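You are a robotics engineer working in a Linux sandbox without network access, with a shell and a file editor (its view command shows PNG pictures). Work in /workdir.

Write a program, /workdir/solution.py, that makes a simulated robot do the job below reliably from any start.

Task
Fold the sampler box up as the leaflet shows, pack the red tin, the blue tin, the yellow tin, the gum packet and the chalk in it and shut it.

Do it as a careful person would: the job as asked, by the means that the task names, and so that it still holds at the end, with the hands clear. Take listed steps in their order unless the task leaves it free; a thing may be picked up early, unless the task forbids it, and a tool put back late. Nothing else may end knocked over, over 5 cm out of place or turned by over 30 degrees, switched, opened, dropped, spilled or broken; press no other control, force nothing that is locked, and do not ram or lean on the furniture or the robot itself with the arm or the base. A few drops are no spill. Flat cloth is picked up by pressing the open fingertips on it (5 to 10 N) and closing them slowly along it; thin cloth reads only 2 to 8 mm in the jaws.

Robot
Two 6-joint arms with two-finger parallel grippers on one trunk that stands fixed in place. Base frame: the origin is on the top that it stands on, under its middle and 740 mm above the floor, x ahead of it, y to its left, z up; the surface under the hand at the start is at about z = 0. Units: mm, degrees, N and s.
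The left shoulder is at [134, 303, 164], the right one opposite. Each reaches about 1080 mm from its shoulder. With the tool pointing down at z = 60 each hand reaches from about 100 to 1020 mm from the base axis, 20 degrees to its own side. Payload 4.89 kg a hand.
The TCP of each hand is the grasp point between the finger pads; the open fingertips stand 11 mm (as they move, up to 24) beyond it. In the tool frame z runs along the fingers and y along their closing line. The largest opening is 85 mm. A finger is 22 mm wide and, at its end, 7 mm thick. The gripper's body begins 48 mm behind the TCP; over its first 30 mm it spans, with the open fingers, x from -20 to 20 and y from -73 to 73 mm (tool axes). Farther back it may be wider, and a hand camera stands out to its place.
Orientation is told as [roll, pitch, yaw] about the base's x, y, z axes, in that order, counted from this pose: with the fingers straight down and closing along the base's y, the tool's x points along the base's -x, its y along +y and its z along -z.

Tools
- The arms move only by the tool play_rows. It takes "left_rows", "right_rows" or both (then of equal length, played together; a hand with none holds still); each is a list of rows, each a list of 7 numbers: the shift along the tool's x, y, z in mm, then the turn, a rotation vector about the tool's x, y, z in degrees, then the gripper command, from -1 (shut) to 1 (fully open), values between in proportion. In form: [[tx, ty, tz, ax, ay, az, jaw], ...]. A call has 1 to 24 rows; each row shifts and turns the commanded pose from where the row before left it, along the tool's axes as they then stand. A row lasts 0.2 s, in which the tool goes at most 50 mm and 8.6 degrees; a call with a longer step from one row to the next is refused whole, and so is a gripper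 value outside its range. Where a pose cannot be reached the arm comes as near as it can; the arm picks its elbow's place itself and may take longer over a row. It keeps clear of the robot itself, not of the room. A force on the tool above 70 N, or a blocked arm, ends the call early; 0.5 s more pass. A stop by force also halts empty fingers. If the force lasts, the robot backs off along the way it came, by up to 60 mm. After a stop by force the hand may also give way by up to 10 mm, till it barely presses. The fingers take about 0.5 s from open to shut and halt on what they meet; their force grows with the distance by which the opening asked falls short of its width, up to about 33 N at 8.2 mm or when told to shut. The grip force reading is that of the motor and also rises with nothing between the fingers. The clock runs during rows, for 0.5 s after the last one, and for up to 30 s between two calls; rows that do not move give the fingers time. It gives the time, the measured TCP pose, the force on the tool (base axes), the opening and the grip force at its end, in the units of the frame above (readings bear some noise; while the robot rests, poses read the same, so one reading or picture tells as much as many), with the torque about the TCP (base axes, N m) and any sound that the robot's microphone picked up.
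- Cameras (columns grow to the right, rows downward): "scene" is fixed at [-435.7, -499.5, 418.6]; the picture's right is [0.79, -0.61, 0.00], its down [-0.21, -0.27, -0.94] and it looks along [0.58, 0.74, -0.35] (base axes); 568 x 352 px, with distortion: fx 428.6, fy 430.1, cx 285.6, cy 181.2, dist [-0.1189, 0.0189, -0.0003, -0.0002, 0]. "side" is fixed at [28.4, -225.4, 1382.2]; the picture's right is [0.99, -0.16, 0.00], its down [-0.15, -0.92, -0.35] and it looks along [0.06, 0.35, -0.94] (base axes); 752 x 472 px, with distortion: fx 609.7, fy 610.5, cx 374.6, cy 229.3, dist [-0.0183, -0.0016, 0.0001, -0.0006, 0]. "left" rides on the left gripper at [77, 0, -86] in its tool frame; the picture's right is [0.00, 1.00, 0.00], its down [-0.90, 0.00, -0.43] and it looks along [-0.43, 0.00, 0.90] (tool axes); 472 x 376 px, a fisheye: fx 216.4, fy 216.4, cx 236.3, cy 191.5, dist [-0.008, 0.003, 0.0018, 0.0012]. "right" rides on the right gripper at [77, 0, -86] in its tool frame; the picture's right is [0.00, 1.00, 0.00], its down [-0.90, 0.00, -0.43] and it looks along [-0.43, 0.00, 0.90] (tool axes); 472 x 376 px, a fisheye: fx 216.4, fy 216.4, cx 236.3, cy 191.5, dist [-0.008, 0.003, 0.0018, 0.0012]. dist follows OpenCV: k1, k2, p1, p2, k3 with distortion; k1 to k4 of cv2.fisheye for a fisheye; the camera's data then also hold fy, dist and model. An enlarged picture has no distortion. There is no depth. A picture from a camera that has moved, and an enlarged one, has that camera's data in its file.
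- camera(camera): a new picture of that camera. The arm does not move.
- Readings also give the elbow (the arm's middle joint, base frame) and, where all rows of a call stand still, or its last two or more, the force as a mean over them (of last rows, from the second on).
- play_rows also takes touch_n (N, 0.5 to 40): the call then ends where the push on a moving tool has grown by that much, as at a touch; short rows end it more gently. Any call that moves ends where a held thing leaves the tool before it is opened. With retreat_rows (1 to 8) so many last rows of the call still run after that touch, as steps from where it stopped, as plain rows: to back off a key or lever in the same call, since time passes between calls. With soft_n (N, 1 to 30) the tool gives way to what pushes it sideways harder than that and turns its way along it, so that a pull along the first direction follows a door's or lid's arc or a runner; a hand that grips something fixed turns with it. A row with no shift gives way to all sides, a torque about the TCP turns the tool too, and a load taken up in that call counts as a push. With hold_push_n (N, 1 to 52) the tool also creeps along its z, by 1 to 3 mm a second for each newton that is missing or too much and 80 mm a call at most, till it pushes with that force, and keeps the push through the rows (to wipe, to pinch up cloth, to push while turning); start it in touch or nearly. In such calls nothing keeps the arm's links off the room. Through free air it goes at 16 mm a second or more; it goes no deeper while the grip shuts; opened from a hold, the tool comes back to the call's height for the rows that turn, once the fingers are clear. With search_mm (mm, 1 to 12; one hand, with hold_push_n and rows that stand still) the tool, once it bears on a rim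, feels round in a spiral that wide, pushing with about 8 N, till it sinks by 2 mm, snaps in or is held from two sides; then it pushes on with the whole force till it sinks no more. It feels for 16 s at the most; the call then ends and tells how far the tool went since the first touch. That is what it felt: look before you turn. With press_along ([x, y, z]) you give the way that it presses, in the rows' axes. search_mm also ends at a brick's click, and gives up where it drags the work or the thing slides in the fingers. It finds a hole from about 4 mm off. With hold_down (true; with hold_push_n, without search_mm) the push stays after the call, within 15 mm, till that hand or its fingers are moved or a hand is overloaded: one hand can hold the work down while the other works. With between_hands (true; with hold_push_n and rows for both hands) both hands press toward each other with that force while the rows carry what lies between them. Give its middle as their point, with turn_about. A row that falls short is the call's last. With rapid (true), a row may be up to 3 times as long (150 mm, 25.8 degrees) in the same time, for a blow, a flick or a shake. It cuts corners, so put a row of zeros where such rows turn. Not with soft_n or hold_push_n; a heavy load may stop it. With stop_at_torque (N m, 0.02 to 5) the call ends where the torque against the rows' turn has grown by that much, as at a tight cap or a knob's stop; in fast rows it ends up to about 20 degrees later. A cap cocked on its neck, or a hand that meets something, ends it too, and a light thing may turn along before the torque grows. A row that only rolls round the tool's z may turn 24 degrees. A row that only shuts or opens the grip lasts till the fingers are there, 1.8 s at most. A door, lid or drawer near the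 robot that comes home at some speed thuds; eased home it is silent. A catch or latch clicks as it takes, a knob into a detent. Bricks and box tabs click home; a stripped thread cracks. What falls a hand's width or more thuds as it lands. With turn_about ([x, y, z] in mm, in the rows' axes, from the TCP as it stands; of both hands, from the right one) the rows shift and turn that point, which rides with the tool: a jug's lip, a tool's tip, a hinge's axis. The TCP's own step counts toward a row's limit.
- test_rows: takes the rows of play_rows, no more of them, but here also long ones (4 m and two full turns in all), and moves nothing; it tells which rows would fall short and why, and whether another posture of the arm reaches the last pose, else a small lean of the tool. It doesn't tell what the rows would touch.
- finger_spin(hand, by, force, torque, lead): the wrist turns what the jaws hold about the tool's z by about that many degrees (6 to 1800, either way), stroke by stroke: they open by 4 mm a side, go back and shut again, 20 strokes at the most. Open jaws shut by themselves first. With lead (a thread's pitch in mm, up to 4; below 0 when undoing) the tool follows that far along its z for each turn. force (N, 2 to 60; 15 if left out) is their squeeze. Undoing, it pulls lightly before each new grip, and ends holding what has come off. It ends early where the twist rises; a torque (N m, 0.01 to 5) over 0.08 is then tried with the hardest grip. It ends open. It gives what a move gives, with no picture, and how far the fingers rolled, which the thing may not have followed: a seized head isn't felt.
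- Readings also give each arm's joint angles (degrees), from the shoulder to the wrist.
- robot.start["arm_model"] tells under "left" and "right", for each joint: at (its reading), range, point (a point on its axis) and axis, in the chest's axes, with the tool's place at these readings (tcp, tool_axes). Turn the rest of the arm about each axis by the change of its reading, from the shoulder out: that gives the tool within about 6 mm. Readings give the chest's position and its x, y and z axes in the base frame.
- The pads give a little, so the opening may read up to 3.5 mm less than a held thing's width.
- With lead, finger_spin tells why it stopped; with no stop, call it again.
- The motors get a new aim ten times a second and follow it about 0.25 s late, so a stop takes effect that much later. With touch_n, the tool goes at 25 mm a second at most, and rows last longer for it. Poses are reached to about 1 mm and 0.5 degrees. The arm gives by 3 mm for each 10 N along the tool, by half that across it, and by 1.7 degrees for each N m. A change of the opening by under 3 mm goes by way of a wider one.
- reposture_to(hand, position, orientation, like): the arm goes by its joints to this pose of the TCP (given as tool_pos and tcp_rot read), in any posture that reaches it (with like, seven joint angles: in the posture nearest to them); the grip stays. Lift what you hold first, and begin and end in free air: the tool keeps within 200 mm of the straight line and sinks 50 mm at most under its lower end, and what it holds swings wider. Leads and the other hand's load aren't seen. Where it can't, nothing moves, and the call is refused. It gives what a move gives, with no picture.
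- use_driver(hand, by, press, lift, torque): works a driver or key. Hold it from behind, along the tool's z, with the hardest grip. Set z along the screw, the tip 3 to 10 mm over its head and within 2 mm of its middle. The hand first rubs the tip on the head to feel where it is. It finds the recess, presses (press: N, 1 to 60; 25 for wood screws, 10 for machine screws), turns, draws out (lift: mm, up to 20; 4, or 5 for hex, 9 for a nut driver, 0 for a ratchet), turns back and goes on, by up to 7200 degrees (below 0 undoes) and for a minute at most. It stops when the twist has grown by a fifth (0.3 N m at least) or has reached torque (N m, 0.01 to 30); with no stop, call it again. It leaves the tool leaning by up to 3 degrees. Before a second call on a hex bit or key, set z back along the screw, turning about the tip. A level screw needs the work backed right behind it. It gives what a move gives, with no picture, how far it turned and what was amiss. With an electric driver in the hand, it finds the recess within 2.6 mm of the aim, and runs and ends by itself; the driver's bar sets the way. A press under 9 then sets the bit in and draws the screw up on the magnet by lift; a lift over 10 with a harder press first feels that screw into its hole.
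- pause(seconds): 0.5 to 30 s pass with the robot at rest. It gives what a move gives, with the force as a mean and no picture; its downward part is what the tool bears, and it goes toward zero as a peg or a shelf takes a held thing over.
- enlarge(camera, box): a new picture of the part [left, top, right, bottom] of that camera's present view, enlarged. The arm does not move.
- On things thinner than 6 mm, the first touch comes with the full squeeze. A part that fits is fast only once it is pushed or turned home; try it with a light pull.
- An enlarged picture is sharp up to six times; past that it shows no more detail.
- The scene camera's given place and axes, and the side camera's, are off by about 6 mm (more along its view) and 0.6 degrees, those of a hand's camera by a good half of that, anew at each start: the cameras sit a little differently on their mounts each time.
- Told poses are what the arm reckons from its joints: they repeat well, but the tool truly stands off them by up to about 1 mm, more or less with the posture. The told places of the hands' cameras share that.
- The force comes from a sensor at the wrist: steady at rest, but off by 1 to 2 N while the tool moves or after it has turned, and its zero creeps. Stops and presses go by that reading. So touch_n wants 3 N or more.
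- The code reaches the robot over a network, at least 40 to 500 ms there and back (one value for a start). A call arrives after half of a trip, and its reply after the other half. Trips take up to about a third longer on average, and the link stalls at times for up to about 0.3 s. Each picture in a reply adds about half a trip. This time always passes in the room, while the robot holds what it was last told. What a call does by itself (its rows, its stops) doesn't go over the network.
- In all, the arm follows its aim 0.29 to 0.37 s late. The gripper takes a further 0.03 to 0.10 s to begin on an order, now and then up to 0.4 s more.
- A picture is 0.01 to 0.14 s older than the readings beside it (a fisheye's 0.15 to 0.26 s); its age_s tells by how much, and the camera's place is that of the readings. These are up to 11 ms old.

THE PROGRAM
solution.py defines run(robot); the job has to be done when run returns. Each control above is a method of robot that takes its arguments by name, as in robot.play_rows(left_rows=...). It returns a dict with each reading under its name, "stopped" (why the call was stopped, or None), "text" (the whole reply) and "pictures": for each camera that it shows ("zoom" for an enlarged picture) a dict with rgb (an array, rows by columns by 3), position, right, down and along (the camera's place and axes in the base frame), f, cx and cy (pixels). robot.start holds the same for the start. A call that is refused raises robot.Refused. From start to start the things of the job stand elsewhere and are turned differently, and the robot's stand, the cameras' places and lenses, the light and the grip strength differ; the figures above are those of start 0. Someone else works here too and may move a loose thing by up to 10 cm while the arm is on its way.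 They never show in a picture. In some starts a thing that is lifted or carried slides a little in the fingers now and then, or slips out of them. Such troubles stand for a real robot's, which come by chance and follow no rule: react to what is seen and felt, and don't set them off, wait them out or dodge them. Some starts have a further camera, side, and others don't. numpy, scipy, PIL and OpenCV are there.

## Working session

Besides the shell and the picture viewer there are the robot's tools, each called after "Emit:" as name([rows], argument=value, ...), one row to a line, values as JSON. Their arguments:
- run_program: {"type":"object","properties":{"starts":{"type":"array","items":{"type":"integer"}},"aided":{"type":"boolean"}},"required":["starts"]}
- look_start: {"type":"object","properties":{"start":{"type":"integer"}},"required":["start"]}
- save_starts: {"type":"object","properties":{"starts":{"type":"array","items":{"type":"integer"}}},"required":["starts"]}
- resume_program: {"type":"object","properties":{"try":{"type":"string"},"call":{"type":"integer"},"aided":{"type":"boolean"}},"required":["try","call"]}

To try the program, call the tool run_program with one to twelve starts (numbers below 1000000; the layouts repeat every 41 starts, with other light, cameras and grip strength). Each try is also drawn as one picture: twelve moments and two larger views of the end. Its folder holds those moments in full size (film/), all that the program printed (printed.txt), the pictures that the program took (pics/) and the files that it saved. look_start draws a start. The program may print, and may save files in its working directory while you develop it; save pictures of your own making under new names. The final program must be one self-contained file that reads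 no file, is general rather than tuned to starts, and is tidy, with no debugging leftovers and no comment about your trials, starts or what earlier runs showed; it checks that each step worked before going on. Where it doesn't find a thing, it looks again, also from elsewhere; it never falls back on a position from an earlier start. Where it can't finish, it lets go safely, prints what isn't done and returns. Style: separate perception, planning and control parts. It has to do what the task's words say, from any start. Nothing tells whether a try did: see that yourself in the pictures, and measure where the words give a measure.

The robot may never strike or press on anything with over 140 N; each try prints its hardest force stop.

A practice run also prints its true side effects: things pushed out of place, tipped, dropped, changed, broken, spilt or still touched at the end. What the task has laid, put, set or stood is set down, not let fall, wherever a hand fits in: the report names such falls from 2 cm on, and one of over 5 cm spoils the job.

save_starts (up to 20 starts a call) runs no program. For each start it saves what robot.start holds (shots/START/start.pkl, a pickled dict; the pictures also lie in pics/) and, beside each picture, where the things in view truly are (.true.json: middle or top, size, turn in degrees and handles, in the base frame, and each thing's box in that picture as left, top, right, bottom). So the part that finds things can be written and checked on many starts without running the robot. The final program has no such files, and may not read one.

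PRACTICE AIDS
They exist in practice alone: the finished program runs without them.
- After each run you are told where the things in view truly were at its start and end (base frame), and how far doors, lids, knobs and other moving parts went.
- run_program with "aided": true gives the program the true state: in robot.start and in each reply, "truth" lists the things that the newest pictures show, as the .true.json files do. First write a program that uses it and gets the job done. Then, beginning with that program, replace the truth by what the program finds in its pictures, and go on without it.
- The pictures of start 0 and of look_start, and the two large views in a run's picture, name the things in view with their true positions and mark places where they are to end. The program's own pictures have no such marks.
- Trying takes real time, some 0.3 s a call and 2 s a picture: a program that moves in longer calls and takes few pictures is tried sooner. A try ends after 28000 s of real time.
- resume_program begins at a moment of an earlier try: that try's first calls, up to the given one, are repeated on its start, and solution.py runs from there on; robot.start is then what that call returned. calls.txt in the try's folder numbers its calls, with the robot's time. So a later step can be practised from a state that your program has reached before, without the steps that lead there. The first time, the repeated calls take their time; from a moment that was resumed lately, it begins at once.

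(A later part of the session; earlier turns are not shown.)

```bash
cd /workdir; cat > summ.py <<'E'
import json,pickle,glob,numpy as np
for s in range(40):
    d=pickle.load(open(f'shots/{s}/start.pkl','rb'))
    T={}
    for f in glob.glob(f'shots/{s}/pics/*.true.json'):
        for t in json.load(open(f))['things']:
            T[(t['name'],tuple(t.get('centre',t.get('top'))))]=t
    print('---',s,list(d['pictures']),d['left_tool_pos'],d['right_tool_pos'],d['left_tcp_rot'],d['right_tcp_rot'],d['chest position'],d['arm_model']['left']['point'][0],d['arm_model']['right']['point'][0])
    for k,t in T.items():
        if t['name'] in('sampler box','order board','leaflet','sampler box inside'): print('   ',t['name'],k[1],t['size'],t['yaw'],end='')
    print()
    print('    ',sorted(set(k[0] for k in T)-{'sampler box','order board','leaflet','sampler box inside','tin','chalk','gum packet'}))
E
python3 summ.py | cut -c1-420
```

```text
--- 0 ['scene', 'right', 'left', 'side'] [461.3, 515.2, 331.5] [384.3, 57.5, 282.6] [0.0, 0.1, 0.0] [0.0, 0.0, 0.0] [0.0, -0.1, 164.0] [60.0, 420.0, 0.0] [60.0, -420.0, 0.0]
    sampler box (72.0, 183.0, 2.0) [163.0, 163.0, 3.0] 174.0    sampler box inside (71.0, 182.0, 3.0) [136.0, 126.0] 174.0    leaflet (520.0, 219.0, 133.0) [420.0, 193.0, 265.0] -99.0    order board (294.0, 254.0, 7.0) [400.0, 80.0, 14.0] -99.0
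     ['empty paint tube', 'sampler box left back ear', 'sampler box left front ear', 'sampler box left lid wing', 'sampler box left side', 'tube socket', 'yoke']
--- 1 ['scene', 'right', 'left', 'side'] [169.7, 808.7, 300.9] [474.9, 6.5, 259.7] [-0.1, -0.1, 0.1] [0.0, 0.0, 0.0] [-0.2, -0.1, 163.8] [60.0, 420.0, 0.0] [60.0, -420.0, 0.0]
    sampler box (95.0, 220.0, 2.0) [163.0, 163.0, 3.0] -172.0    sampler box inside (95.0, 218.0, 3.0) [136.0, 126.0] -172.0    leaflet (489.0, 220.0, 133.0) [420.0, 193.0, 265.0] -95.0
     ['basket', 'empty paint tube', 'painting t-shirt', 'sampler box left back ear', 'sampler box left lid wing', 'sampler box lid flap', 'tube socket', 'yoke']
--- 2 ['scene', 'right', 'left', 'side'] [309.5, 782.2, 331.8] [472.6, 46.6, 249.1] [0.1, 0.0, 0.0] [0.0, -0.1, 0.0] [0.0, 0.2, 163.8] [60.0, 420.0, 0.0] [60.0, -420.0, 0.0]
    sampler box (71.0, 277.0, 2.0) [163.0, 163.0, 3.0] 179.0    sampler box inside (71.0, 276.0, 3.0) [136.0, 126.0] 179.0    leaflet (516.0, 181.0, 133.0) [420.0, 193.0, 265.0] -97.0    order board (307.0, 243.0, 7.0) [400.0, 80.0, 14.0] 97.0
     ['basket', 'empty paint tube', 'painting t-shirt', 'sampler box left back ear', 'sampler box left lid wing', 'tube socket', 'yoke']
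--- 3 ['scene', 'right', 'left', 'side'] [377.4, 518.0, 271.6] [385.5, 47.6, 332.8] [0.1, -0.1, 0.0] [0.0, 0.0, 0.0] [-0.2, -0.1, 164.2] [60.0, 420.0, 0.0] [60.0, -420.0, 0.0]
    sampler box (65.0, 239.0, 2.0) [163.0, 163.0, 3.0] 145.0    sampler box inside (64.0, 238.0, 3.0) [136.0, 126.0] 145.0    order board (339.0, 74.0, 7.0) [400.0, 80.0, 14.0] 90.0    leaflet (551.0, 263.0, 133.0) [420.0, 193.0, 265.0] -95.0
     ['basket', 'painting t-shirt', 'sampler box front wall', 'sampler box inner wall', 'sampler box left front ear', 'sampler box wall top', 'tube socket']
--- 4 ['scene', 'right', 'left', 'side'] [497.8, 542.2, 306.4] [473.5, 36.1, 278.2] [0.1, 0.0, 0.1] [0.0, 0.0, 0.0] [-0.0, 0.0, 164.1] [60.0, 420.0, 0.0] [60.0, -420.0, 0.0]
    sampler box (83.0, 246.0, 2.0) [163.0, 163.0, 3.0] 176.0    sampler box inside (83.0, 245.0, 3.0) [136.0, 126.0] 176.0    leaflet (537.0, 202.0, 133.0) [420.0, 193.0, 265.0] -80.0    order board (277.0, 112.0, 7.0) [400.0, 80.0, 14.0] -85.0
     ['empty paint tube', 'sampler box left back ear', 'sampler box left lid wing', 'sampler box left side', 'tube socket', 'yoke']
--- 5 ['scene', 'right', 'left', 'side'] [536.0, 594.5, 259.6] [474.3, 4.1, 287.4] [0.0, 0.0, 0.0] [0.0, 0.1, 0.1] [-0.0, -0.1, 164.1] [60.0, 420.0, 0.0] [60.0, -420.0, 0.0]
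    sampler box (97.0, 185.0, 2.0) [163.0, 163.0, 3.0] -174.0    sampler box inside (97.0, 183.0, 3.0) [136.0, 126.0] -174.0    leaflet (548.0, 224.0, 133.0) [420.0, 193.0, 265.0] -91.0    order board (310.0, 97.0, 7.0) [400.0, 80.0, 14.0] -88.0
     ['empty paint tube', 'sampler box left back ear', 'sampler box left lid wing', 'sampler box left side', 'tube socket', 'yoke']
--- 6 ['scene', 'right', 'left', 'side'] [429.6, 493.7, 311.3] [472.9, 39.1, 252.1] [0.0, -0.1, 0.0] [0.0, 0.0, 0.1] [-0.0, -0.0, 163.9] [60.0, 420.0, 0.0] [60.0, -420.0, 0.0]
    sampler box (90.0, 243.0, 2.0) [163.0, 163.0, 3.0] -173.0    sampler box inside (90.0, 241.0, 3.0) [136.0, 126.0] -173.0    leaflet (519.0, 209.0, 133.0) [420.0, 193.0, 265.0] -83.0    order board (277.0, 180.0, 7.0) [400.0, 80.0, 14.0] 91.0
     ['empty paint tube', 'sampler box left back ear', 'sampler box left front ear', 'sampler box left lid wing', 'sampler box left side', 'tube socket', 'yoke']
--- 7 ['scene', 'right', 'left', 'side'] [508.3, 618.2, 282.4] [474.9, 2.5, 338.7] [-0.1, 0.0, 0.1] [0.0, 0.0, 0.0] [-0.1, -0.1, 163.9] [60.0, 420.0, 0.0] [60.0, -420.0, 0.0]
    sampler box (146.0, 199.0, 2.0) [163.0, 163.0, 3.0] 174.0    sampler box inside (146.0, 197.0, 3.0) [136.0, 126.0] 174.0    leaflet (601.0, 241.0, 133.0) [420.0, 193.0, 265.0] -97.0    order board (347.0, 254.0, 7.0) [400.0, 80.0, 14.0] -95.0
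     ['empty paint tube', 'painting t-shirt', 'sampler box left back ear', 'sampler box left lid wing', 'sampler box left side', 'tube socket', 'yoke']
--- 8 ['scene', 'right', 'left', 'side'] [207.2, 918.2, 328.7] [385.8, 40.9, 338.4] [0.0, 0.0, -0.1] [0.0, 0.1, 0.0] [-0.1, 0.1, 164.0] [60.0, 420.0, 0.0] [60.0, -420.0, 0.0]
    sampler box (66.0, 191.0, 2.0) [163.0, 163.0, 3.0] 169.0    sampler box inside (65.0, 189.0, 3.0) [136.0, 126.0] 169.0    leaflet (547.0, 239.0, 133.0) [420.0, 193.0, 265.0] -99.0
     ['basket', 'empty paint tube', 'painting t-shirt', 'sampler box left back ear', 'sampler box left lid wing', 'sampler box left side', 'tube socket', 'yoke']
--- 9 ['scene', 'right', 'left', 'side'] [480.6, 610.6, 280.7] [474.5, 13.0, 320.1] [0.0, 0.0, 0.0] [0.0, 0.0, 0.0] [-0.0, -0.1, 163.9] [60.0, 420.0, 0.0] [60.0, -420.0, 0.0]
    sampler box (89.0, 221.0, 2.0) [163.0, 163.0, 3.0] -178.0    sampler box inside (89.0, 219.0, 3.0) [136.0, 126.0] -178.0    leaflet (513.0, 253.0, 133.0) [420.0, 193.0, 265.0] -80.0    order board (290.0, 237.0, 7.0) [400.0, 80.0, 14.0] -85.0
     ['sampler box left back ear', 'sampler box left lid wing', 'tube socket', 'yoke']
--- 10 ['scene', 'right', 'left', 'side'] [447.3, 475.6, 308.3] [475.1, 2.1, 255.2] [0.0, 0.0, 0.0] [0.0, -0.1, 0.0] [0.0, -0.1, 164.1] [60.0, 420.0, 0.0] [60.0, -420.0, 0.0]
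    sampler box (88.0, 253.0, 2.0) [163.0, 163.0, 3.0] 175.0    sampler box inside (88.0, 251.0, 3.0) [136.0, 126.0] 175.0    leaflet (548.0, 242.0, 133.0) [420.0, 193.0, 265.0] -82.0    order board (278.0, 240.0, 7.0) [400.0, 80.0, 14.0] -100.0
     ['brass nozzle', 'empty paint tube', 'sampler box left back ear', 'sampler box left front ear', 'sampler box left lid wing', 'tube socket', 'yoke']
--- 11 ['scene', 'right', 'left', 'side'] [378.4, 494.2, 298.7] [474.8, 14.6, 265.4] [0.1, -0.1, 0.0] [0.0, -0.1, 0.0] [-0.2, -0.1, 163.9] [60.0, 420.0, 0.0] [60.0, -420.0, 0.0]
    sampler box (130.0, 258.0, 2.0) [163.0, 163.0, 3.0] -172.0    sampler box inside (130.0, 256.0, 3.0) [136.0, 126.0] -172.0    leaflet (601.0, 248.0, 133.0) [420.0, 193.0, 265.0] -87.0    order board (352.0, 345.0, 7.0) [400.0, 80.0, 14.0] -99.0
     ['empty paint tube', 'sampler box left back ear', 'sampler box left front ear', 'sampler box left lid wing', 'sampler box left side', 'tube socket', 'yoke']
--- 12 ['scene', 'right', 'left', 'side'] [464.8, 497.3, 257.2] [465.9, 91.1, 303.4] [0.1, -0.1, 0.0] [0.0, 0.0, 0.0] [-0.0, -0.1, 164.1] [60.0, 420.0, 0.0] [60.0, -420.0, 0.0]
    sampler box (96.0, 249.0, 2.0) [163.0, 163.0, 3.0] -180.0    sampler box inside (96.0, 248.0, 3.0) [136.0, 126.0] -180.0    leaflet (491.0, 274.0, 133.0) [420.0, 193.0, 265.0] -87.0    order board (278.0, 201.0, 7.0) [400.0, 80.0, 14.0] 89.0
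     ['sampler box left back ear', 'sampler box left front ear', 'sampler box left lid wing', 'sampler box left side', 'tube socket']
--- 13 ['scene', 'right', 'left', 'side'] [430.9, 579.1, 286.1] [474.8, 1.9, 296.7] [0.0, 0.0, -0.1] [0.1, 0.0, 0.0] [0.2, 0.1, 164.0] [60.0, 420.0, 0.0] [60.0, -420.0, 0.0]
    sampler box (95.0, 183.0, 2.0) [163.0, 163.0, 3.0] -178.0    sampler box inside (95.0, 181.0, 3.0) [136.0, 126.0] -178.0    leaflet (534.0, 256.0, 133.0) [420.0, 193.0, 265.0] -103.0    order board (284.0, 212.0, 7.0) [400.0, 80.0, 14.0] 87.0
     ['empty paint tube', 'painting t-shirt', 'sampler box left back ear', 'sampler box left lid wing', 'sampler box left side', 'tube socket', 'yoke']
--- 14 ['scene', 'right', 'left', 'side'] [403.2, 596.5, 285.9] [381.6, 70.3, 272.3] [-0.1, 0.0, 0.1] [0.1, 0.0, 0.0] [-0.2, 0.0, 164.0] [60.0, 420.0, 0.0] [60.0, -420.0, 0.0]
    sampler box (53.0, 256.0, 2.0) [163.0, 163.0, 3.0] -178.0    sampler box inside (53.0, 255.0, 3.0) [136.0, 126.0] -178.0    leaflet (529.0, 224.0, 133.0) [420.0, 193.0, 265.0] -103.0    order board (281.0, 170.0, 7.0) [400.0, 80.0, 14.0] 95.0
     ['empty paint tube', 'painting t-shirt', 'sampler box left back ear', 'sampler box left lid wing', 'sampler box left side', 'tube socket', 'yoke']
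--- 15 ['scene', 'right', 'left', 'side'] [309.5, 782.1, 330.0] [384.0, 59.7, 281.1] [0.0, 0.0, 0.0] [0.0, -0.1, 0.0] [-0.1, -0.0, 164.0] [60.0, 420.0, 0.0] [60.0, -420.0, 0.0]
    sampler box (82.0, 212.0, 2.0) [163.0, 163.0, 3.0] 172.0    sampler box inside (82.0, 210.0, 3.0) [136.0, 126.0] 172.0    leaflet (535.0, 218.0, 133.0) [420.0, 193.0, 265.0] -102.0    order board (267.0, 252.0, 7.0) [400.0, 80.0, 14.0] -91.0
     ['basket', 'painting t-shirt', 'sampler box left back ear', 'sampler box left lid wing', 'sampler box left side', 'tube socket', 'yoke']
--- 16 ['scene', 'right', 'left', 'side'] [299.4, 772.4, 265.9] [561.3, 18.2, 304.3] [-0.1, 0.0, 0.1] [0.1, -0.1, -0.1] [0.1, -0.1, 164.0] [60.0, 420.0, 0.0] [60.0, -420.0, 0.0]
    sampler box (104.0, 255.0, 2.0) [163.0, 163.0, 3.0] 175.0    sampler box inside (104.0, 253.0, 3.0) [136.0, 126.0] 175.0    leaflet (558.0, 267.0, 133.0) [420.0, 193.0, 265.0] -87.0
     ['basket', 'painting t-shirt', 'tube socket', 'yoke']
--- 17 ['scene', 'right', 'left', 'side'] [448.8, 493.7, 241.9] [473.1, 38.5, 295.6] [0.0, 0.0, 0.0] [0.0, 0.0, 0.0] [0.2, 0.2, 164.0] [60.0, 420.0, 0.0] [60.0, -420.0, 0.0]
    sampler box (74.0, 202.0, 2.0) [163.0, 163.0, 3.0] 171.0    sampler box inside (74.0, 200.0, 3.0) [136.0, 126.0] 171.0    leaflet (520.0, 249.0, 133.0) [420.0, 193.0, 265.0] -79.0    order board (290.0, 237.0, 7.0) [400.0, 80.0, 14.0] -101.0
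     ['empty paint tube', 'sampler box inner wall', 'sampler box left back ear', 'sampler box left front ear', 'sampler box left side', 'tube socket', 'yoke']
--- 18 ['scene', 'right', 'left', 'side'] [147.9, 791.7, 285.9] [474.6, 10.8, 286.8] [0.0, 0.0, 0.1] [0.0, 0.0, 0.1] [0.0, 0.1, 164.0] [60.0, 420.0, 0.0] [60.0, -420.0, 0.0]
    sampler box (58.0, 196.0, 2.0) [163.0, 163.0, 3.0] -172.0    sampler box inside (58.0, 194.0, 3.0) [136.0, 126.0] -172.0    leaflet (535.0, 250.0, 133.0) [420.0, 193.0, 265.0] -99.0    order board (307.0, 291.0, 7.0) [400.0, 80.0, 14.0] -80.0
     ['basket', 'empty paint tube', 'painting t-shirt', 'sampler box left back ear', 'sampler box left lid wing', 'tube socket', 'yoke']
--- 19 ['scene', 'right', 'left', 'side'] [547.6, 587.8, 328.5] [561.8, 3.8, 239.6] [0.0, 0.0, 0.0] [-0.1, -0.4, 0.0] [0.0, -0.0, 163.8] [60.0, 420.0, 0.0] [60.0, -420.0, 0.0]
    sampler box (55.0, 267.0, 2.0) [163.0, 163.0, 3.0] -179.0    sampler box inside (55.0, 265.0, 3.0) [136.0, 126.0] -179.0    leaflet (473.0, 233.0, 133.0) [420.0, 193.0, 265.0] -88.0    order board (277.0, 224.0, 7.0) [400.0, 80.0, 14.0] -100.0
     ['tube socket', 'yoke']
--- 20 ['scene', 'right', 'left', 'side'] [307.1, 779.7, 284.0] [467.4, 80.5, 238.5] [0.0, 0.0, 0.0] [0.0, 0.0, 0.0] [-0.2, -0.2, 164.0] [60.0, 420.0, 0.0] [60.0, -420.0, 0.0]
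    sampler box (70.0, 245.0, 2.0) [163.0, 163.0, 3.0] 155.0    sampler box inside (70.0, 243.0, 3.0) [136.0, 126.0] 155.0    leaflet (525.0, 221.0, 133.0) [420.0, 193.0, 265.0] -83.0    order board (314.0, 227.0, 7.0) [400.0, 80.0, 14.0] -96.0
     ['basket', 'painting t-shirt', 'sampler box left back ear', 'sampler box left front ear', 'sampler box left side', 'tube socket', 'yoke']
--- 21 ['scene', 'right', 'left', 'side'] [455.4, 652.0, 236.2] [470.5, 61.7, 252.1] [0.0, 0.0, 0.0] [0.0, 0.0, 0.0] [-0.1, -0.0, 163.9] [60.0, 420.0, 0.0] [60.0, -420.0, 0.0]
    sampler box (140.0, 183.0, 2.0) [163.0, 163.0, 3.0] 147.0    sampler box inside (139.0, 182.0, 3.0) [136.0, 126.0] 147.0    leaflet (573.0, 229.0, 133.0) [420.0, 193.0, 265.0] -92.0    order board (361.0, 245.0, 7.0) [400.0, 80.0, 14.0] 99.0
     ['basket', 'painting t-shirt', 'sampler box left back ear', 'sampler box left front ear', 'sampler box left side', 'tube socket', 'yoke']
--- 22 ['scene', 'right', 'left', 'side'] [315.6, 788.0, 248.1] [467.3, 85.8, 321.4] [-0.1, 0.0, 0.0] [0.0, -0.1, -0.1] [0.1, 0.1, 164.0] [60.0, 420.0, 0.0] [60.0, -420.0, 0.0]
    sampler box (54.0, 263.0, 2.0) [163.0, 163.0, 3.0] 167.0    sampler box inside (53.0, 261.0, 3.0) [136.0, 126.0] 167.0    leaflet (533.0, 239.0, 133.0) [420.0, 193.0, 265.0] -87.0    order board (314.0, 232.0, 7.0) [400.0, 80.0, 14.0] -92.0
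     ['basket', 'painting t-shirt']
--- 23 ['scene', 'right', 'left', 'side'] [414.4, 462.4, 252.8] [472.4, 45.4, 260.6] [0.0, 0.0, 0.0] [0.0, 0.0, 0.0] [0.0, -0.0, 164.1] [60.0, 420.0, 0.0] [60.0, -420.0, 0.0]
    sampler box (88.0, 206.0, 2.0) [163.0, 163.0, 3.0] 174.0    sampler box inside (88.0, 205.0, 3.0) [136.0, 126.0] 174.0    leaflet (503.0, 232.0, 133.0) [420.0, 193.0, 265.0] -93.0    order board (277.0, 226.0, 7.0) [400.0, 80.0, 14.0] -84.0
     ['sampler box inner wall', 'sampler box left back ear', 'sampler box left front ear', 'sampler box left lid wing', 'sampler box left side', 'tube socket', 'yoke']
--- 24 ['scene', 'right', 'left', 'side'] [304.2, 776.9, 319.7] [384.0, 57.0, 328.2] [0.0, 0.0, 0.0] [0.0, 0.0, 0.0] [-0.0, 0.1, 163.9] [60.0, 420.0, 0.0] [60.0, -420.0, 0.0]
    sampler box (77.0, 257.0, 2.0) [163.0, 163.0, 3.0] 168.0    sampler box inside (77.0, 255.0, 3.0) [136.0, 126.0] 168.0    leaflet (478.0, 290.0, 133.0) [420.0, 193.0, 265.0] -83.0    order board (279.0, 293.0, 7.0) [400.0, 80.0, 14.0] 90.0
     ['basket', 'empty paint tube', 'painting t-shirt', 'sampler box left back ear', 'sampler box left lid wing', 'tube socket', 'yoke']
--- 25 ['scene', 'right', 'left', 'side'] [314.9, 787.3, 313.0] [473.9, 32.2, 307.3] [0.0, 0.0, 0.0] [0.0, 0.0, 0.0] [0.0, -0.1, 164.2] [60.0, 420.0, 0.0] [60.0, -420.0, 0.0]
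    sampler box (84.0, 238.0, 2.0) [163.0, 163.0, 3.0] 178.0    sampler box inside (84.0, 237.0, 3.0) [136.0, 126.0] 178.0    leaflet (504.0, 264.0, 133.0) [420.0, 193.0, 265.0] -93.0    order board (279.0, 242.0, 7.0) [400.0, 80.0, 14.0] -95.0
     ['basket', 'painting t-shirt', 'sampler box left back ear', 'sampler box left lid wing', 'tube socket', 'yoke']
--- 26 ['scene', 'right', 'left', 'side'] [208.6, 914.7, 267.8] [467.6, 81.2, 317.8] [0.0, -0.1, -0.1] [-0.1, -0.1, 0.0] [-0.1, 0.2, 163.9] [60.0, 420.0, 0.0] [60.0, -420.0, 0.0]
    sampler box (57.0, 201.0, 2.0) [163.0, 163.0, 3.0] 153.0    sampler box inside (56.0, 199.0, 3.0) [136.0, 126.0] 153.0    leaflet (520.0, 229.0, 133.0) [420.0, 193.0, 265.0] -98.0
     ['basket', 'painting t-shirt', 'sampler box left front ear', 'tube socket']
--- 27 ['scene', 'right', 'left', 'side'] [559.8, 581.6, 280.4] [467.9, 80.9, 263.3] [0.0, 0.0, 0.1] [0.0, 0.0, 0.0] [-0.0, 0.1, 163.8] [60.0, 420.0, 0.0] [60.0, -420.0, 0.0]
    sampler box (93.0, 216.0, 2.0) [163.0, 163.0, 3.0] 166.0    sampler box inside (93.0, 214.0, 3.0) [136.0, 126.0] 166.0    leaflet (509.0, 213.0, 133.0) [420.0, 193.0, 265.0] -93.0    order board (312.0, 258.0, 7.0) [400.0, 80.0, 14.0] -85.0
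     ['sampler box left back ear', 'sampler box left front ear', 'sampler box left lid wing', 'sampler box left side', 'tube socket', 'yoke']
--- 28 ['scene', 'right', 'left', 'side'] [152.4, 795.1, 245.2] [474.8, 6.6, 280.1] [-0.1, 0.0, 0.0] [0.0, -0.1, 0.1] [0.1, 0.1, 163.9] [60.0, 420.0, 0.0] [60.0, -420.0, 0.0]
    sampler box (52.0, 188.0, 2.0) [163.0, 163.0, 3.0] -152.0    sampler box inside (52.0, 186.0, 3.0) [136.0, 126.0] -152.0    leaflet (490.0, 211.0, 133.0) [420.0, 193.0, 265.0] -92.0
     ['basket', 'empty paint tube', 'painting t-shirt', 'sampler box left back ear', 'sampler box left lid wing', 'sampler box lid flap', 'tube socket', 'yoke']
--- 29 ['scene', 'right', 'left', 'side'] [315.8, 788.1, 243.6] [466.2, 88.1, 236.9] [0.1, 0.0, -0.1] [0.0, 0.0, 0.0] [0.0, -0.0, 163.9] [60.0, 420.0, 0.0] [60.0, -420.0, 0.0]
    sampler box (119.0, 235.0, 2.0) [163.0, 163.0, 3.0] 162.0    sampler box inside (118.0, 234.0, 3.0) [136.0, 126.0] 162.0    leaflet (561.0, 248.0, 133.0) [420.0, 193.0, 265.0] -101.0    order board (330.0, 272.0, 7.0) [400.0, 80.0, 14.0] -95.0
     ['basket', 'empty paint tube', 'painting t-shirt', 'sampler box left back ear', 'sampler box left side', 'tube socket', 'yoke']
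--- 30 ['scene', 'right', 'left', 'side'] [290.8, 767.0, 316.5] [474.5, 5.1, 252.4] [0.1, 0.0, 0.0] [-0.1, 0.0, 0.0] [0.2, 0.1, 164.0] [60.0, 420.0, 0.0] [60.0, -420.0, 0.0]
    sampler box (104.0, 264.0, 2.0) [163.0, 163.0, 3.0] 167.0    sampler box inside (103.0, 262.0, 3.0) [136.0, 126.0] 167.0    leaflet (564.0, 255.0, 133.0) [420.0, 193.0, 265.0] -94.0
     ['basket', 'brass nozzle', 'empty paint tube', 'painting t-shirt', 'sampler box left back ear', 'sampler box left lid wing', 'tube socket', 'yoke']
--- 31 ['scene', 'right', 'left', 'side'] [388.5, 472.5, 236.1] [466.3, 88.6, 269.6] [0.0, 0.0, -0.1] [0.0, -0.1, 0.1] [-0.0, 0.2, 163.9] [60.0, 420.0, 0.0] [60.0, -420.0, 0.0]
    sampler box (55.0, 252.0, 2.0) [163.0, 163.0, 3.0] -176.0    sampler box inside (55.0, 250.0, 3.0) [136.0, 126.0] -176.0    leaflet (482.0, 200.0, 133.0) [420.0, 193.0, 265.0] -86.0    order board (277.0, 266.0, 7.0) [400.0, 80.0, 14.0] -88.0
     ['painting t-shirt', 'sampler box inner wall', 'sampler box left back ear', 'sampler box left front ear', 'sampler box left lid wing', 'sampler box left side', 'tube socket']
--- 32 ['scene', 'right', 'left', 'side'] [425.3, 621.6, 335.1] [470.8, 58.5, 252.5] [0.0, -0.1, -0.1] [0.0, 0.0, 0.0] [-0.0, -0.0, 164.0] [60.0, 420.0, 0.0] [60.0, -420.0, 0.0]
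    sampler box (79.0, 253.0, 2.0) [163.0, 163.0, 3.0] 167.0    sampler box inside (78.0, 252.0, 3.0) [136.0, 126.0] 167.0    leaflet (530.0, 181.0, 133.0) [420.0, 193.0, 265.0] -83.0    order board (286.0, 147.0, 7.0) [400.0, 80.0, 14.0] 78.0
     ['empty paint tube', 'sampler box left back ear', 'sampler box left lid wing', 'sampler box left side', 'tube socket', 'yoke']
--- 33 ['scene', 'right', 'left', 'side'] [545.8, 561.7, 275.7] [474.6, 7.7, 297.2] [0.0, -0.1, -0.1] [0.1, 0.0, 0.1] [-0.0, -0.1, 164.0] [60.0, 420.0, 0.0] [60.0, -420.0, 0.0]
    sampler box (62.0, 257.0, 2.0) [163.0, 163.0, 3.0] 162.0    sampler box inside (62.0, 255.0, 3.0) [136.0, 126.0] 162.0    leaflet (533.0, 187.0, 133.0) [420.0, 193.0, 265.0] -95.0    order board (288.0, 225.0, 7.0) [400.0, 80.0, 14.0] 95.0
     ['empty paint tube', 'tube socket', 'yoke']
--- 34 ['scene', 'right', 'left', 'side'] [464.8, 563.0, 289.5] [474.8, 8.4, 244.9] [0.0, 0.0, 0.0] [0.0, 0.0, 0.0] [-0.0, -0.0, 164.1] [60.0, 420.0, 0.0] [60.0, -420.0, 0.0]
    sampler box (91.0, 249.0, 2.0) [163.0, 163.0, 3.0] 163.0    sampler box inside (91.0, 248.0, 3.0) [136.0, 126.0] 163.0    leaflet (522.0, 229.0, 133.0) [420.0, 193.0, 265.0] -98.0    order board (315.0, 266.0, 7.0) [400.0, 80.0, 14.0] -87.0
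     ['brass nozzle', 'empty paint tube', 'sampler box left back ear', 'sampler box left lid wing', 'sampler box left side', 'tube socket', 'yoke']
--- 35 ['scene', 'right', 'left', 'side'] [466.4, 622.1, 259.2] [472.0, 52.3, 283.9] [0.0, 0.0, 0.5] [-0.1, -0.1, 0.1] [-0.1, 0.1, 164.1] [60.0, 420.0, 0.0] [60.0, -420.0, 0.0]
    sampler box (64.0, 254.0, 2.0) [163.0, 163.0, 3.0] 166.0    sampler box inside (64.0, 252.0, 3.0) [136.0, 126.0] 166.0    leaflet (487.0, 270.0, 133.0) [420.0, 193.0, 265.0] -78.0    order board (270.0, 123.0, 7.0) [400.0, 80.0, 14.0] 92.0
     ['empty paint tube', 'painting t-shirt', 'sampler box left back ear', 'tube socket', 'yoke']
--- 36 ['scene', 'right', 'left', 'side'] [165.8, 806.4, 295.9] [385.1, 51.0, 330.5] [0.0, 0.0, 0.0] [0.1, 0.0, 0.0] [-0.1, 0.0, 164.1] [60.0, 420.0, 0.0] [60.0, -420.0, 0.0]
    sampler box (53.0, 226.0, 2.0) [163.0, 163.0, 3.0] -161.0    sampler box inside (54.0, 224.0, 3.0) [136.0, 126.0] -161.0    leaflet (524.0, 234.0, 133.0) [420.0, 193.0, 265.0] -85.0
     ['basket', 'painting t-shirt', 'sampler box left back ear', 'sampler box left lid wing', 'sampler box lid', 'sampler box lid flap', 'tube socket', 'yoke']
--- 37 ['scene', 'right', 'left', 'side'] [448.5, 555.8, 271.4] [561.4, 8.5, 248.5] [0.0, -0.1, 0.0] [0.0, -0.1, 0.0] [-0.1, -0.1, 164.0] [60.0, 420.0, 0.0] [60.0, -420.0, 0.0]
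    sampler box (19.0, 185.0, 2.0) [163.0, 163.0, 3.0] -174.0    sampler box inside (19.0, 183.0, 3.0) [136.0, 126.0] -174.0    leaflet (489.0, 269.0, 133.0) [420.0, 193.0, 265.0] -101.0    order board (255.0, 88.0, 7.0) [400.0, 80.0, 14.0] -100.0
     ['tube socket']
--- 38 ['scene', 'right', 'left', 'side'] [438.6, 452.8, 306.2] [474.2, 31.9, 270.9] [-0.1, 0.0, -0.1] [0.0, 0.0, -0.1] [0.2, 0.0, 163.9] [60.0, 420.0, 0.0] [60.0, -420.0, 0.0]
    sampler box (55.0, 200.0, 2.0) [163.0, 163.0, 3.0] 144.0    sampler box inside (54.0, 198.0, 3.0) [136.0, 126.0] 144.0    leaflet (459.0, 269.0, 133.0) [420.0, 193.0, 265.0] -90.0    order board (291.0, 297.0, 7.0) [400.0, 80.0, 14.0] 90.0
     ['empty paint tube', 'sampler box inner wall', 'sampler box left front ear', 'sampler box left side', 'tube socket', 'yoke']
--- 39 ['scene', 'right', 'left', 'side'] [137.4, 784.9, 241.9] [473.3, 35.5, 298.8] [0.1, 0.0, 0.0] [0.0, 0.0, 0.1] [-0.1, 0.2, 164.0] [60.0, 420.0, 0.0] [60.0, -420.0, 0.0]
    sampler box (51.0, 222.0, 2.0) [163.0, 163.0, 3.0] 164.0    sampler box inside (51.0, 220.0, 3.0) [136.0, 126.0] 164.0    leaflet (516.0, 190.0, 133.0) [420.0, 193.0, 265.0] -88.0    order board (310.0, 326.0, 7.0) [400.0, 80.0, 14.0] -80.0
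     ['basket', 'empty paint tube', 'painting t-shirt', 'tube socket', 'yoke']
```

```bash
cd /workdir; python3 -c "
from PIL import Image
ims=[Image.open(f'shots/{s}/pics/000_side.png') for s in range(6)]
W=Image.new('RGB',(752*2,472*3))
for i,m in enumerate(ims): W.paste(m,((i%2)*752,(i//2)*472))
W.save('m.png')
im=ims[0].crop((280,80,660,440)).resize((1140,1080),Image.LANCZOS); im.save('m2.png')
"
```

```text
(no output)
```

View /workdir/m.png

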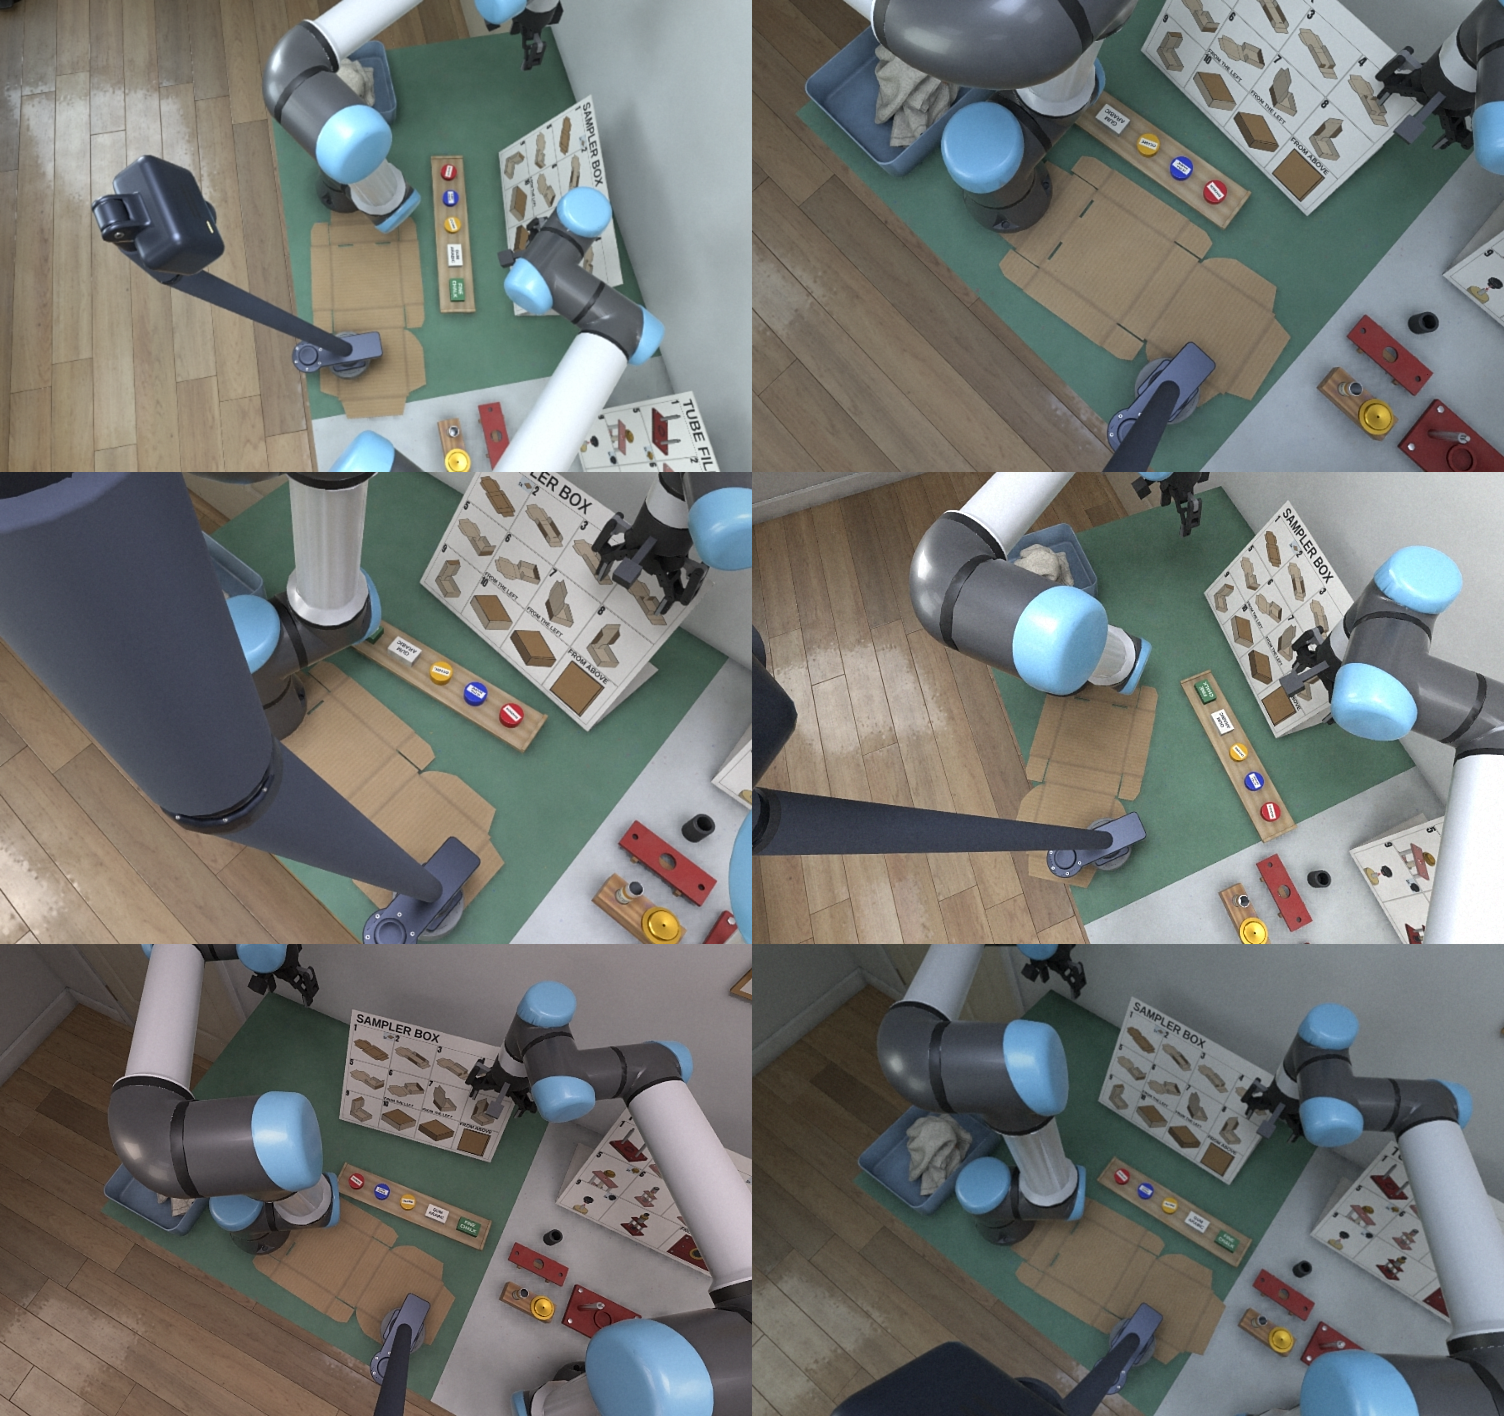

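View /workdir/m2.png

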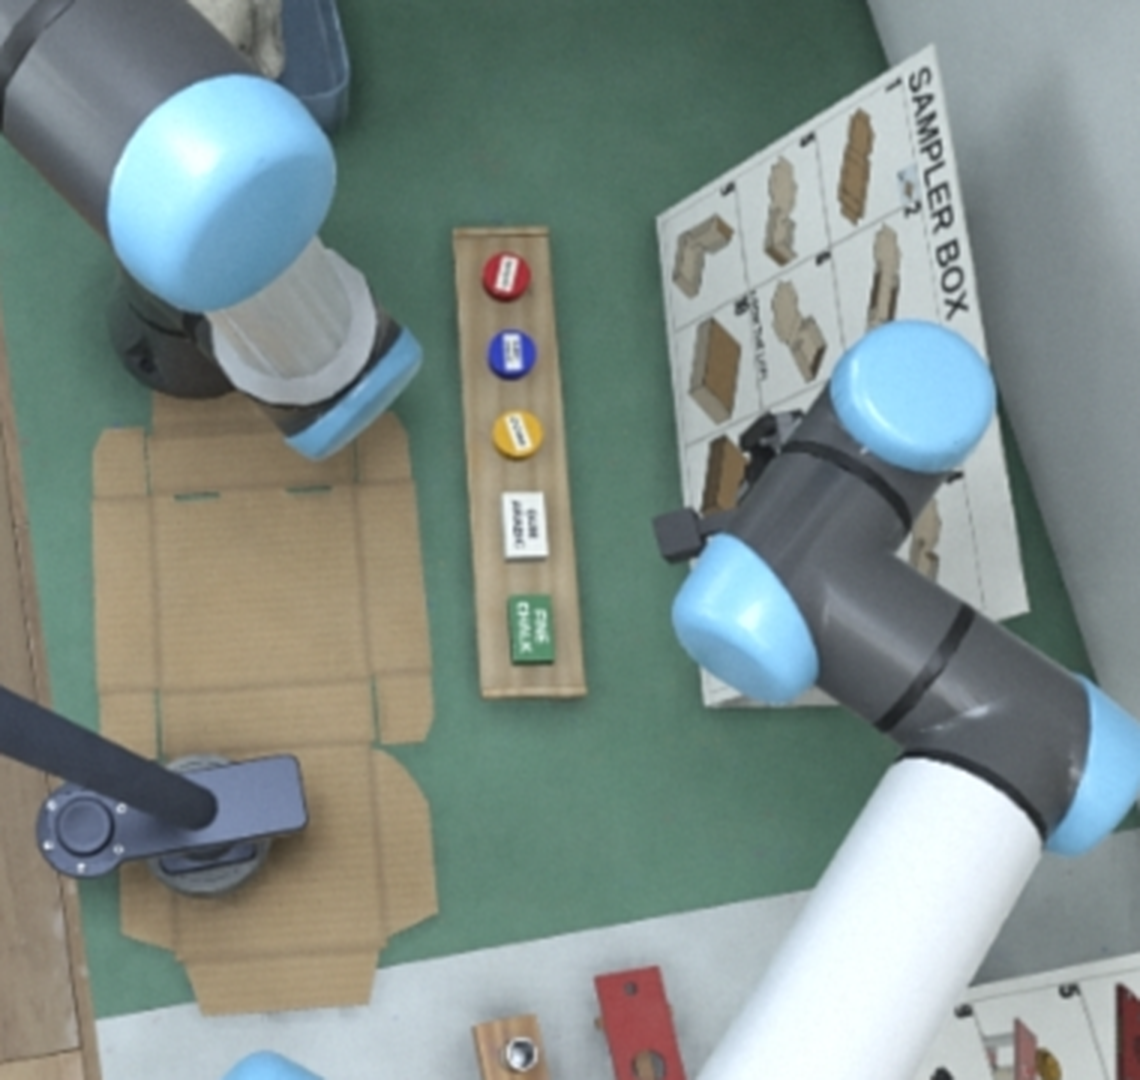

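```bash
cd /workdir; cat > lib.py <<'E'
import numpy as np, json, pickle, cv2
from scipy.spatial.transform import Rotation as Rot, Slerp
from PIL import Image
R0=np.diag([-1.,1.,-1.])
def rpy2R(r): return Rot.from_euler('xyz',r,degrees=True).as_matrix()@R0
def R2rpy(R): return Rot.from_matrix(R@R0).as_euler('xyz',degrees=True)
class Bot:
    def __init__(s,robot):
        s.r=robot; s.last=robot.start
        s.jaw={h:min(1,s.last[h+'_finger_gap']/42.5-1) for h in('left','right')}
        s.sync()
    def sync(s):
        s.p={h:np.array(s.last[h+'_tool_pos'],float) for h in('left','right')}
        s.R={h:rpy2R(s.last[h+'_tcp_rot']) for h in('left','right')}
    def go(s,h,p,R=None,jaw=None,step=45,ang=8,**kw):
        p=np.array(p,float); R=s.R[h] if R is None else R
        if jaw is not None: s.jaw[h]=jaw
        rv=Rot.from_matrix(s.R[h].T@R).as_rotvec()
        n=int(max(1,np.ceil(np.linalg.norm(p-s.p[h])/step),np.ceil(np.degrees(np.linalg.norm(rv))/ang)))
        rows=[];Rc=s.R[h]
        for i in range(n):
            rows.append([*(Rc.T@(p-s.p[h])/n),*np.degrees(rv/n),s.jaw[h]])
            Rc=Rc@Rot.from_rotvec(rv/n).as_matrix()
        rows=[[float(x) for x in r] for r in rows]
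        for i in range(0,n,24):
            s.last=s.r.play_rows(**{h+'_rows':rows[i:i+24]},**kw)
            if s.last['stopped']: print('STOP',s.last['stopped']);break
        s.sync()
        print(h,'to',p.round(1),'at',s.last[h+'_tool_pos'],s.last[h+'_tcp_rot'],'F',s.last[h+'_ft_force'],'q',s.last[h+'_joint angles'])
        return s.last
E
cat > body.py <<'E'
def run(robot):
    b=Bot(robot)
    print([m for m in dir(robot) if not m.startswith('_')])
    r=b.go('right',[380,-250,330])
    print(r['text']); print(r.keys(), list(r['pictures']))
    for i,bx in enumerate([[320,60,530,230],[335,75,430,150],[420,80,515,160],[330,125,425,200],[410,140,505,220]]):
        r=robot.enlarge(camera='side',box=bx)
    print(r['text'],{k:v for k,v in r['pictures']['zoom'].items() if k!='rgb'},r['pictures']['zoom']['rgb'].shape)
    r=robot.enlarge(camera='side',box=[230,250,470,450])
    r=robot.camera(camera='scene')
    print(json.dumps(r.get('truth')))
E
cat lib.py body.py > solution.py
```

```text
(no output)
```

Emit:
run_program(starts=[4], aided=true)

```text
start 4: the program ran to its end; ended at 4 s after 8 calls; force stops 0; side effects: none; picture: runs/003_start4/film.png
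truly, at the start (base frame, mm): sampler box middle [83.0, 246.0, 2.0], turned 176.0 degrees; tin middle [265.0, 261.0, 18.0], turned -100.0 degrees; sampler box inside top [83.0, 245.0, 3.0], turned 176.0 degrees; tin middle [271.0, 191.0, 18.0], turned -85.0 degrees; tin middle [277.0, 122.0, 18.0], turned -70.0 degrees; gum packet middle [283.0, 45.0, 18.0], turned -85.0 degrees; chalk middle [289.0, -38.0, 18.0], turned -85.0 degrees; leaflet middle [537.0, 202.0, 133.0], turned -80.0 degrees; order board middle [277.0, 112.0, 7.0], turned -85.0 degrees; tube socket middle [359.0, -230.0, 21.0], turned -90.0 degrees; yoke middle [284.0, -222.0, 16.0], turned -90.0 degrees; sampler box left back ear middle [182.0, 135.0, 2.0], turned to 0.0 degrees (shut 90.0, open 0.0); sampler box left lid wing middle [165.0, 31.0, 2.0], turned to 0.0 degrees (shut 90.0, open 0.0); empty paint tube middle [189.0, -198.0, 45.0], turned -90.0 degrees; sampler box left side middle [189.0, 240.0, 2.0], turned to 0.0 degrees (shut 90.0, open 0.0)
truly, at the end (base frame, mm): sampler box middle [83.0, 246.0, 2.0], turned 176.0 degrees; tin middle [265.0, 261.0, 18.0], turned -100.0 degrees; sampler box inside top [83.0, 245.0, 3.0], turned 176.0 degrees; tin middle [271.0, 191.0, 18.0], turned -85.0 degrees; tin middle [277.0, 122.0, 18.0], turned -70.0 degrees; gum packet middle [283.0, 45.0, 18.0], turned -85.0 degrees; chalk middle [289.0, -38.0, 18.0], turned -85.0 degrees; tube socket middle [359.0, -230.0, 21.0], turned -90.0 degrees; yoke middle [284.0, -222.0, 16.0], turned -90.0 degrees; leaflet middle [548.0, -420.0, 133.0], turned -90.0 degrees; brass nozzle middle [189.0, -258.0, 29.0], turned -90.0 degrees; empty paint tube middle [189.0, -198.0, 45.0], turned -90.0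 degrees; leaflet middle [537.0, 202.0, 133.0], turned -80.0 degrees
truly, parts that move: sampler box left back ear turns from 90 (shut) to 0 (open) degrees: 0 at the start, 0 to 0 on the way, 0 at the end; sampler box left lid wing turns from 90 (shut) to 0 (open) degrees: 0 at the start, 0 to 0 on the way, 0 at the end; sampler box left side turns from 90 (shut) to 0 (open) degrees: 0 at the start, 0 to 0 on the way, 0 at the end
01, 0.0], [0.0001, 1.0, 0.0], [0.0, 0.0, 1.0]]
dict_keys(['stopped', 'text', 'clock', 'left_tool_pos', 'left_tcp_rot', 'left_ft_force', 'left_ft_torque', 'left_finger_gap', 'left_finger_force', 'left_joint angles', 'left_elbow', 'right_tool_pos', 'right_tcp_rot', 'right_ft_force', 'right_ft_torque', 'right_finger_gap', 'right_finger_force', 'right_joint angles', 'right_elbow', "right joints allow a turn about the tool's z of", 'chest position', 'chest axes', 'truth', 'pictures']) []
5.89 times; it has an f, cx and cy of its own {'position': array([ -35.4,   49.8, 1052.2]), 'right': array([ 0.4633, -0.8862,  0.    ]), 'down': array([-0.8307, -0.4342, -0.3485]), 'along': array([ 0.3089,  0.1615, -0.9373]), 'f': 2538.9, 'cx': -113.4, 'cy': 526.3, 'age_s': 0.093} (472, 752, 3)
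[{"name": "sampler box", "centre": [83.0, 246.0, 2.0], "size": [163.0, 163.0, 3.0], "yaw": 176.0, "tilt": 0, "foot_top_z": [0.0, 3.0]}, {"name": "tin", "centre": [265.0, 261.0, 18.0], "size": [39.0, 39.0, 18.0], "yaw": -100.0, "tilt": 0, "foot_top_z": [9.0, 27.0]}, {"name": "sampler box inside", "top": [83.0, 245.0, 3.0], "size": [136.0, 126.0], "yaw": 176.0}, {"name": "tin", "centre": [271.0, 191.0, 18.0], "size": [39.0, 39.0, 18.0], "yaw": -85.0, "tilt": 0, "foot_top_z": [9.0, 27.0]}, {"name": "tin", "centre": [277.0, 122.0, 18.0], "size": [39.0, 39.0, 18.0], "yaw": -70.0, "tilt": 0, "foot_top_z": [9.0, 27.0]}, {"name": "gum packet", "centre": [283.0, 45.0, 18.0], "size": [52.0, 32.0, 18.0], "yaw": -85.0, "tilt": 0, "foot_top_z": [9.0, 27.0]}, {"name": "chalk", "centre": [289.0, -38.0, 18.0], "size": [52.0, 32.0, 18.0], "yaw": -85.0, "tilt": 0, "foot_top_z": [9.0, 27.0]}, {"name": "tube socket", "centre": [359.0, -230.0, 21.0], "size": [32.0, 32.0, 42.0], "yaw": -90.0, "tilt": 0, "foot_top_z": [0.0, 42.0]}, {"name": "yoke", "centre": [284.0, -222.0, 16.0], "size": [136.0, 48.0, 8.0], "yaw": -90.0, "tilt": 0, "foot_top_z": [12.0, 20.0]}, {"name": "leaflet", "centre": [548.0, -420.0, 133.0], "size": [420.0, 193.0, 265.0], "yaw": -90.0, "tilt": 0, "foot_top_z": [0.0, 265.0]}, {"name": "brass nozzle", "centre": [189.0, -258.0, 29.0], "size": [52.0, 52.0, 41.0], "yaw": -90.0, "tilt": 0, "foot_top_z": [8.0, 49.0]}, {"name": "empty paint tube", "centre": [189.0, -198.0, 45.0], "size": [20.0, 20.0, 82.0], "yaw": -90.0, "tilt": 0, "foot_top_z": [4.0, 86.0]}, {"name": "leaflet", "centre": [537.0, 202.0, 133.0], "size": [420.0, 193.0, 265.0], "yaw": -80.0, "tilt": 0, "foot_top_z": [0.0, 265.0]}]
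```

```bash
cd /workdir; ls -R runs/003_start4; cut -c1-600 runs/003_start4/printed.txt | head -40; cat runs/003_start4/calls.txt | cut -c1-300
```

```text
runs/003_start4:
calls.txt
film
film.png
pics
printed.txt
solution.py

runs/003_start4/film:
00_0s.png
01_0s.png
02_0s.png
03_4s.png
04_4s.png
05_4s.png
06_4s.png
07_4s.png
08_4s.png
09_4s.png
10_4s.png
11_4s.png

runs/003_start4/pics:
000_left.json
000_left.png
000_right.json
000_right.png
000_scene.json
000_scene.png
000_side.json
000_side.png
002_zoom.json
002_zoom.png
003_zoom.json
003_zoom.png
004_zoom.json
004_zoom.png
005_zoom.json
005_zoom.png
006_zoom.json
006_zoom.png
007_zoom.json
007_zoom.png
008_scene.json
008_scene.png
['Refused', 'start']
right to [ 380. -250.  330.] at [379.6, -250.0, 329.7] [0.3, -0.1, 0.0] F [0.0, 1.2, -0.3] q [6.1, -21.6, 0.0, 109.8, 88.3, 89.7, 6.1]
clock: 2.2
left_tool_pos: [497.9, 542.1, 306.3]
left_tcp_rot: [0.0, 0.0, 0.1]
left_ft_force: [0.1, 0.4, 0.1]
left_ft_torque: [-0.05, -0.02, -0.01]
left_finger_gap: 85.3
left_finger_force: 0.0
left_joint angles: [-32.8, -7.6, 0.0, 103.0, 95.5, 90.0, -32.7]
left_elbow: [17.1, 383.9, 585.1]
right_tool_pos: [379.6, -250.0, 329.7]
right_tcp_rot: [0.3, -0.1, 0.0]
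right_ft_force: [0.0, 1.2, -0.3]
right_ft_torque: [-0.17, 0.01, -0.01]
right_finger_gap: 85.3
right_finger_force: 0.0
right_joint angles: [6.1, -21.6, 0.0, 109.8, 88.3, 89.7, 6.1]
right_elbow: [-95.9, -429.9, 559.1]
right joints allow a turn about the tool's z of: [160.0, -180.0]
chest position: [-0.0, 0.0, 164.1]
chest axes: [[1.0, -0.0001, 0.0], [0.0001, 1.0, 0.0], [0.0, 0.0, 1.0]]
dict_keys(['stopped', 'text', 'clock', 'left_tool_pos', 'left_tcp_rot', 'left_ft_force', 'left_ft_torque', 'left_finger_gap', 'left_finger_force', 'left_joint angles', 'left_elbow', 'right_tool_pos', 'right_tcp_rot', 'right_ft_force', 'right_ft_torque', 'right_finger_gap', 'right_finger_force', 'right_joint angles', 'right_elbow', "right joints allow a turn about the tool's z of", 'chest position', 'chest axes', 'truth', 'pictures']) []
5.89 times; it has an f, cx and cy of its own {'position': array([ -35.4,   49.8, 1052.2]), 'right': array([ 0.4633, -0.8862,  0.    ]), 'down': array([-0.8307, -0.4342, -0.3485]), 'along': array([ 0.3089,  0.1615, -0.9373]), 'f': 2538.9, 'cx': -113.4, 'cy': 526.3, 'age_s': 0.093} (472, 752, 3)
[{"name": "sampler box", "centre": [83.0, 246.0, 2.0], "size": [163.0, 163.0, 3.0], "yaw": 176.0, "tilt": 0, "foot_top_z": [0.0, 3.0]}, {"name": "tin", "centre": [265.0, 261.0, 18.0], "size": [39.0, 39.0, 18.0], "yaw": -100.0, "tilt": 0, "foot_top_z": [9.0, 27.0]}, {"name": "sampler box inside", "top": [83.0, 245.0, 3.0], "size": [136.0, 126.0], "yaw": 176.0}, {"name": "tin", "centre": [271.0, 191.0, 18.0], "size": [39.0, 39.0, 18.0], "yaw": -85.0, "tilt": 0, "foot_top_z": [9.0, 27.0]}, {"name": "tin", "centre": [277.0, 122.0, 18.0], "size": [39.0, 39.0, 18.0], "yaw": -70.0, "tilt": 0, "foot_t
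1 2.2 s play_rows
2 2.4 s enlarge
3 2.6 s enlarge
4 2.8 s enlarge
5 3.0 s enlarge
6 3.2 s enlarge
7 3.4 s enlarge
8 3.6 s camera
```

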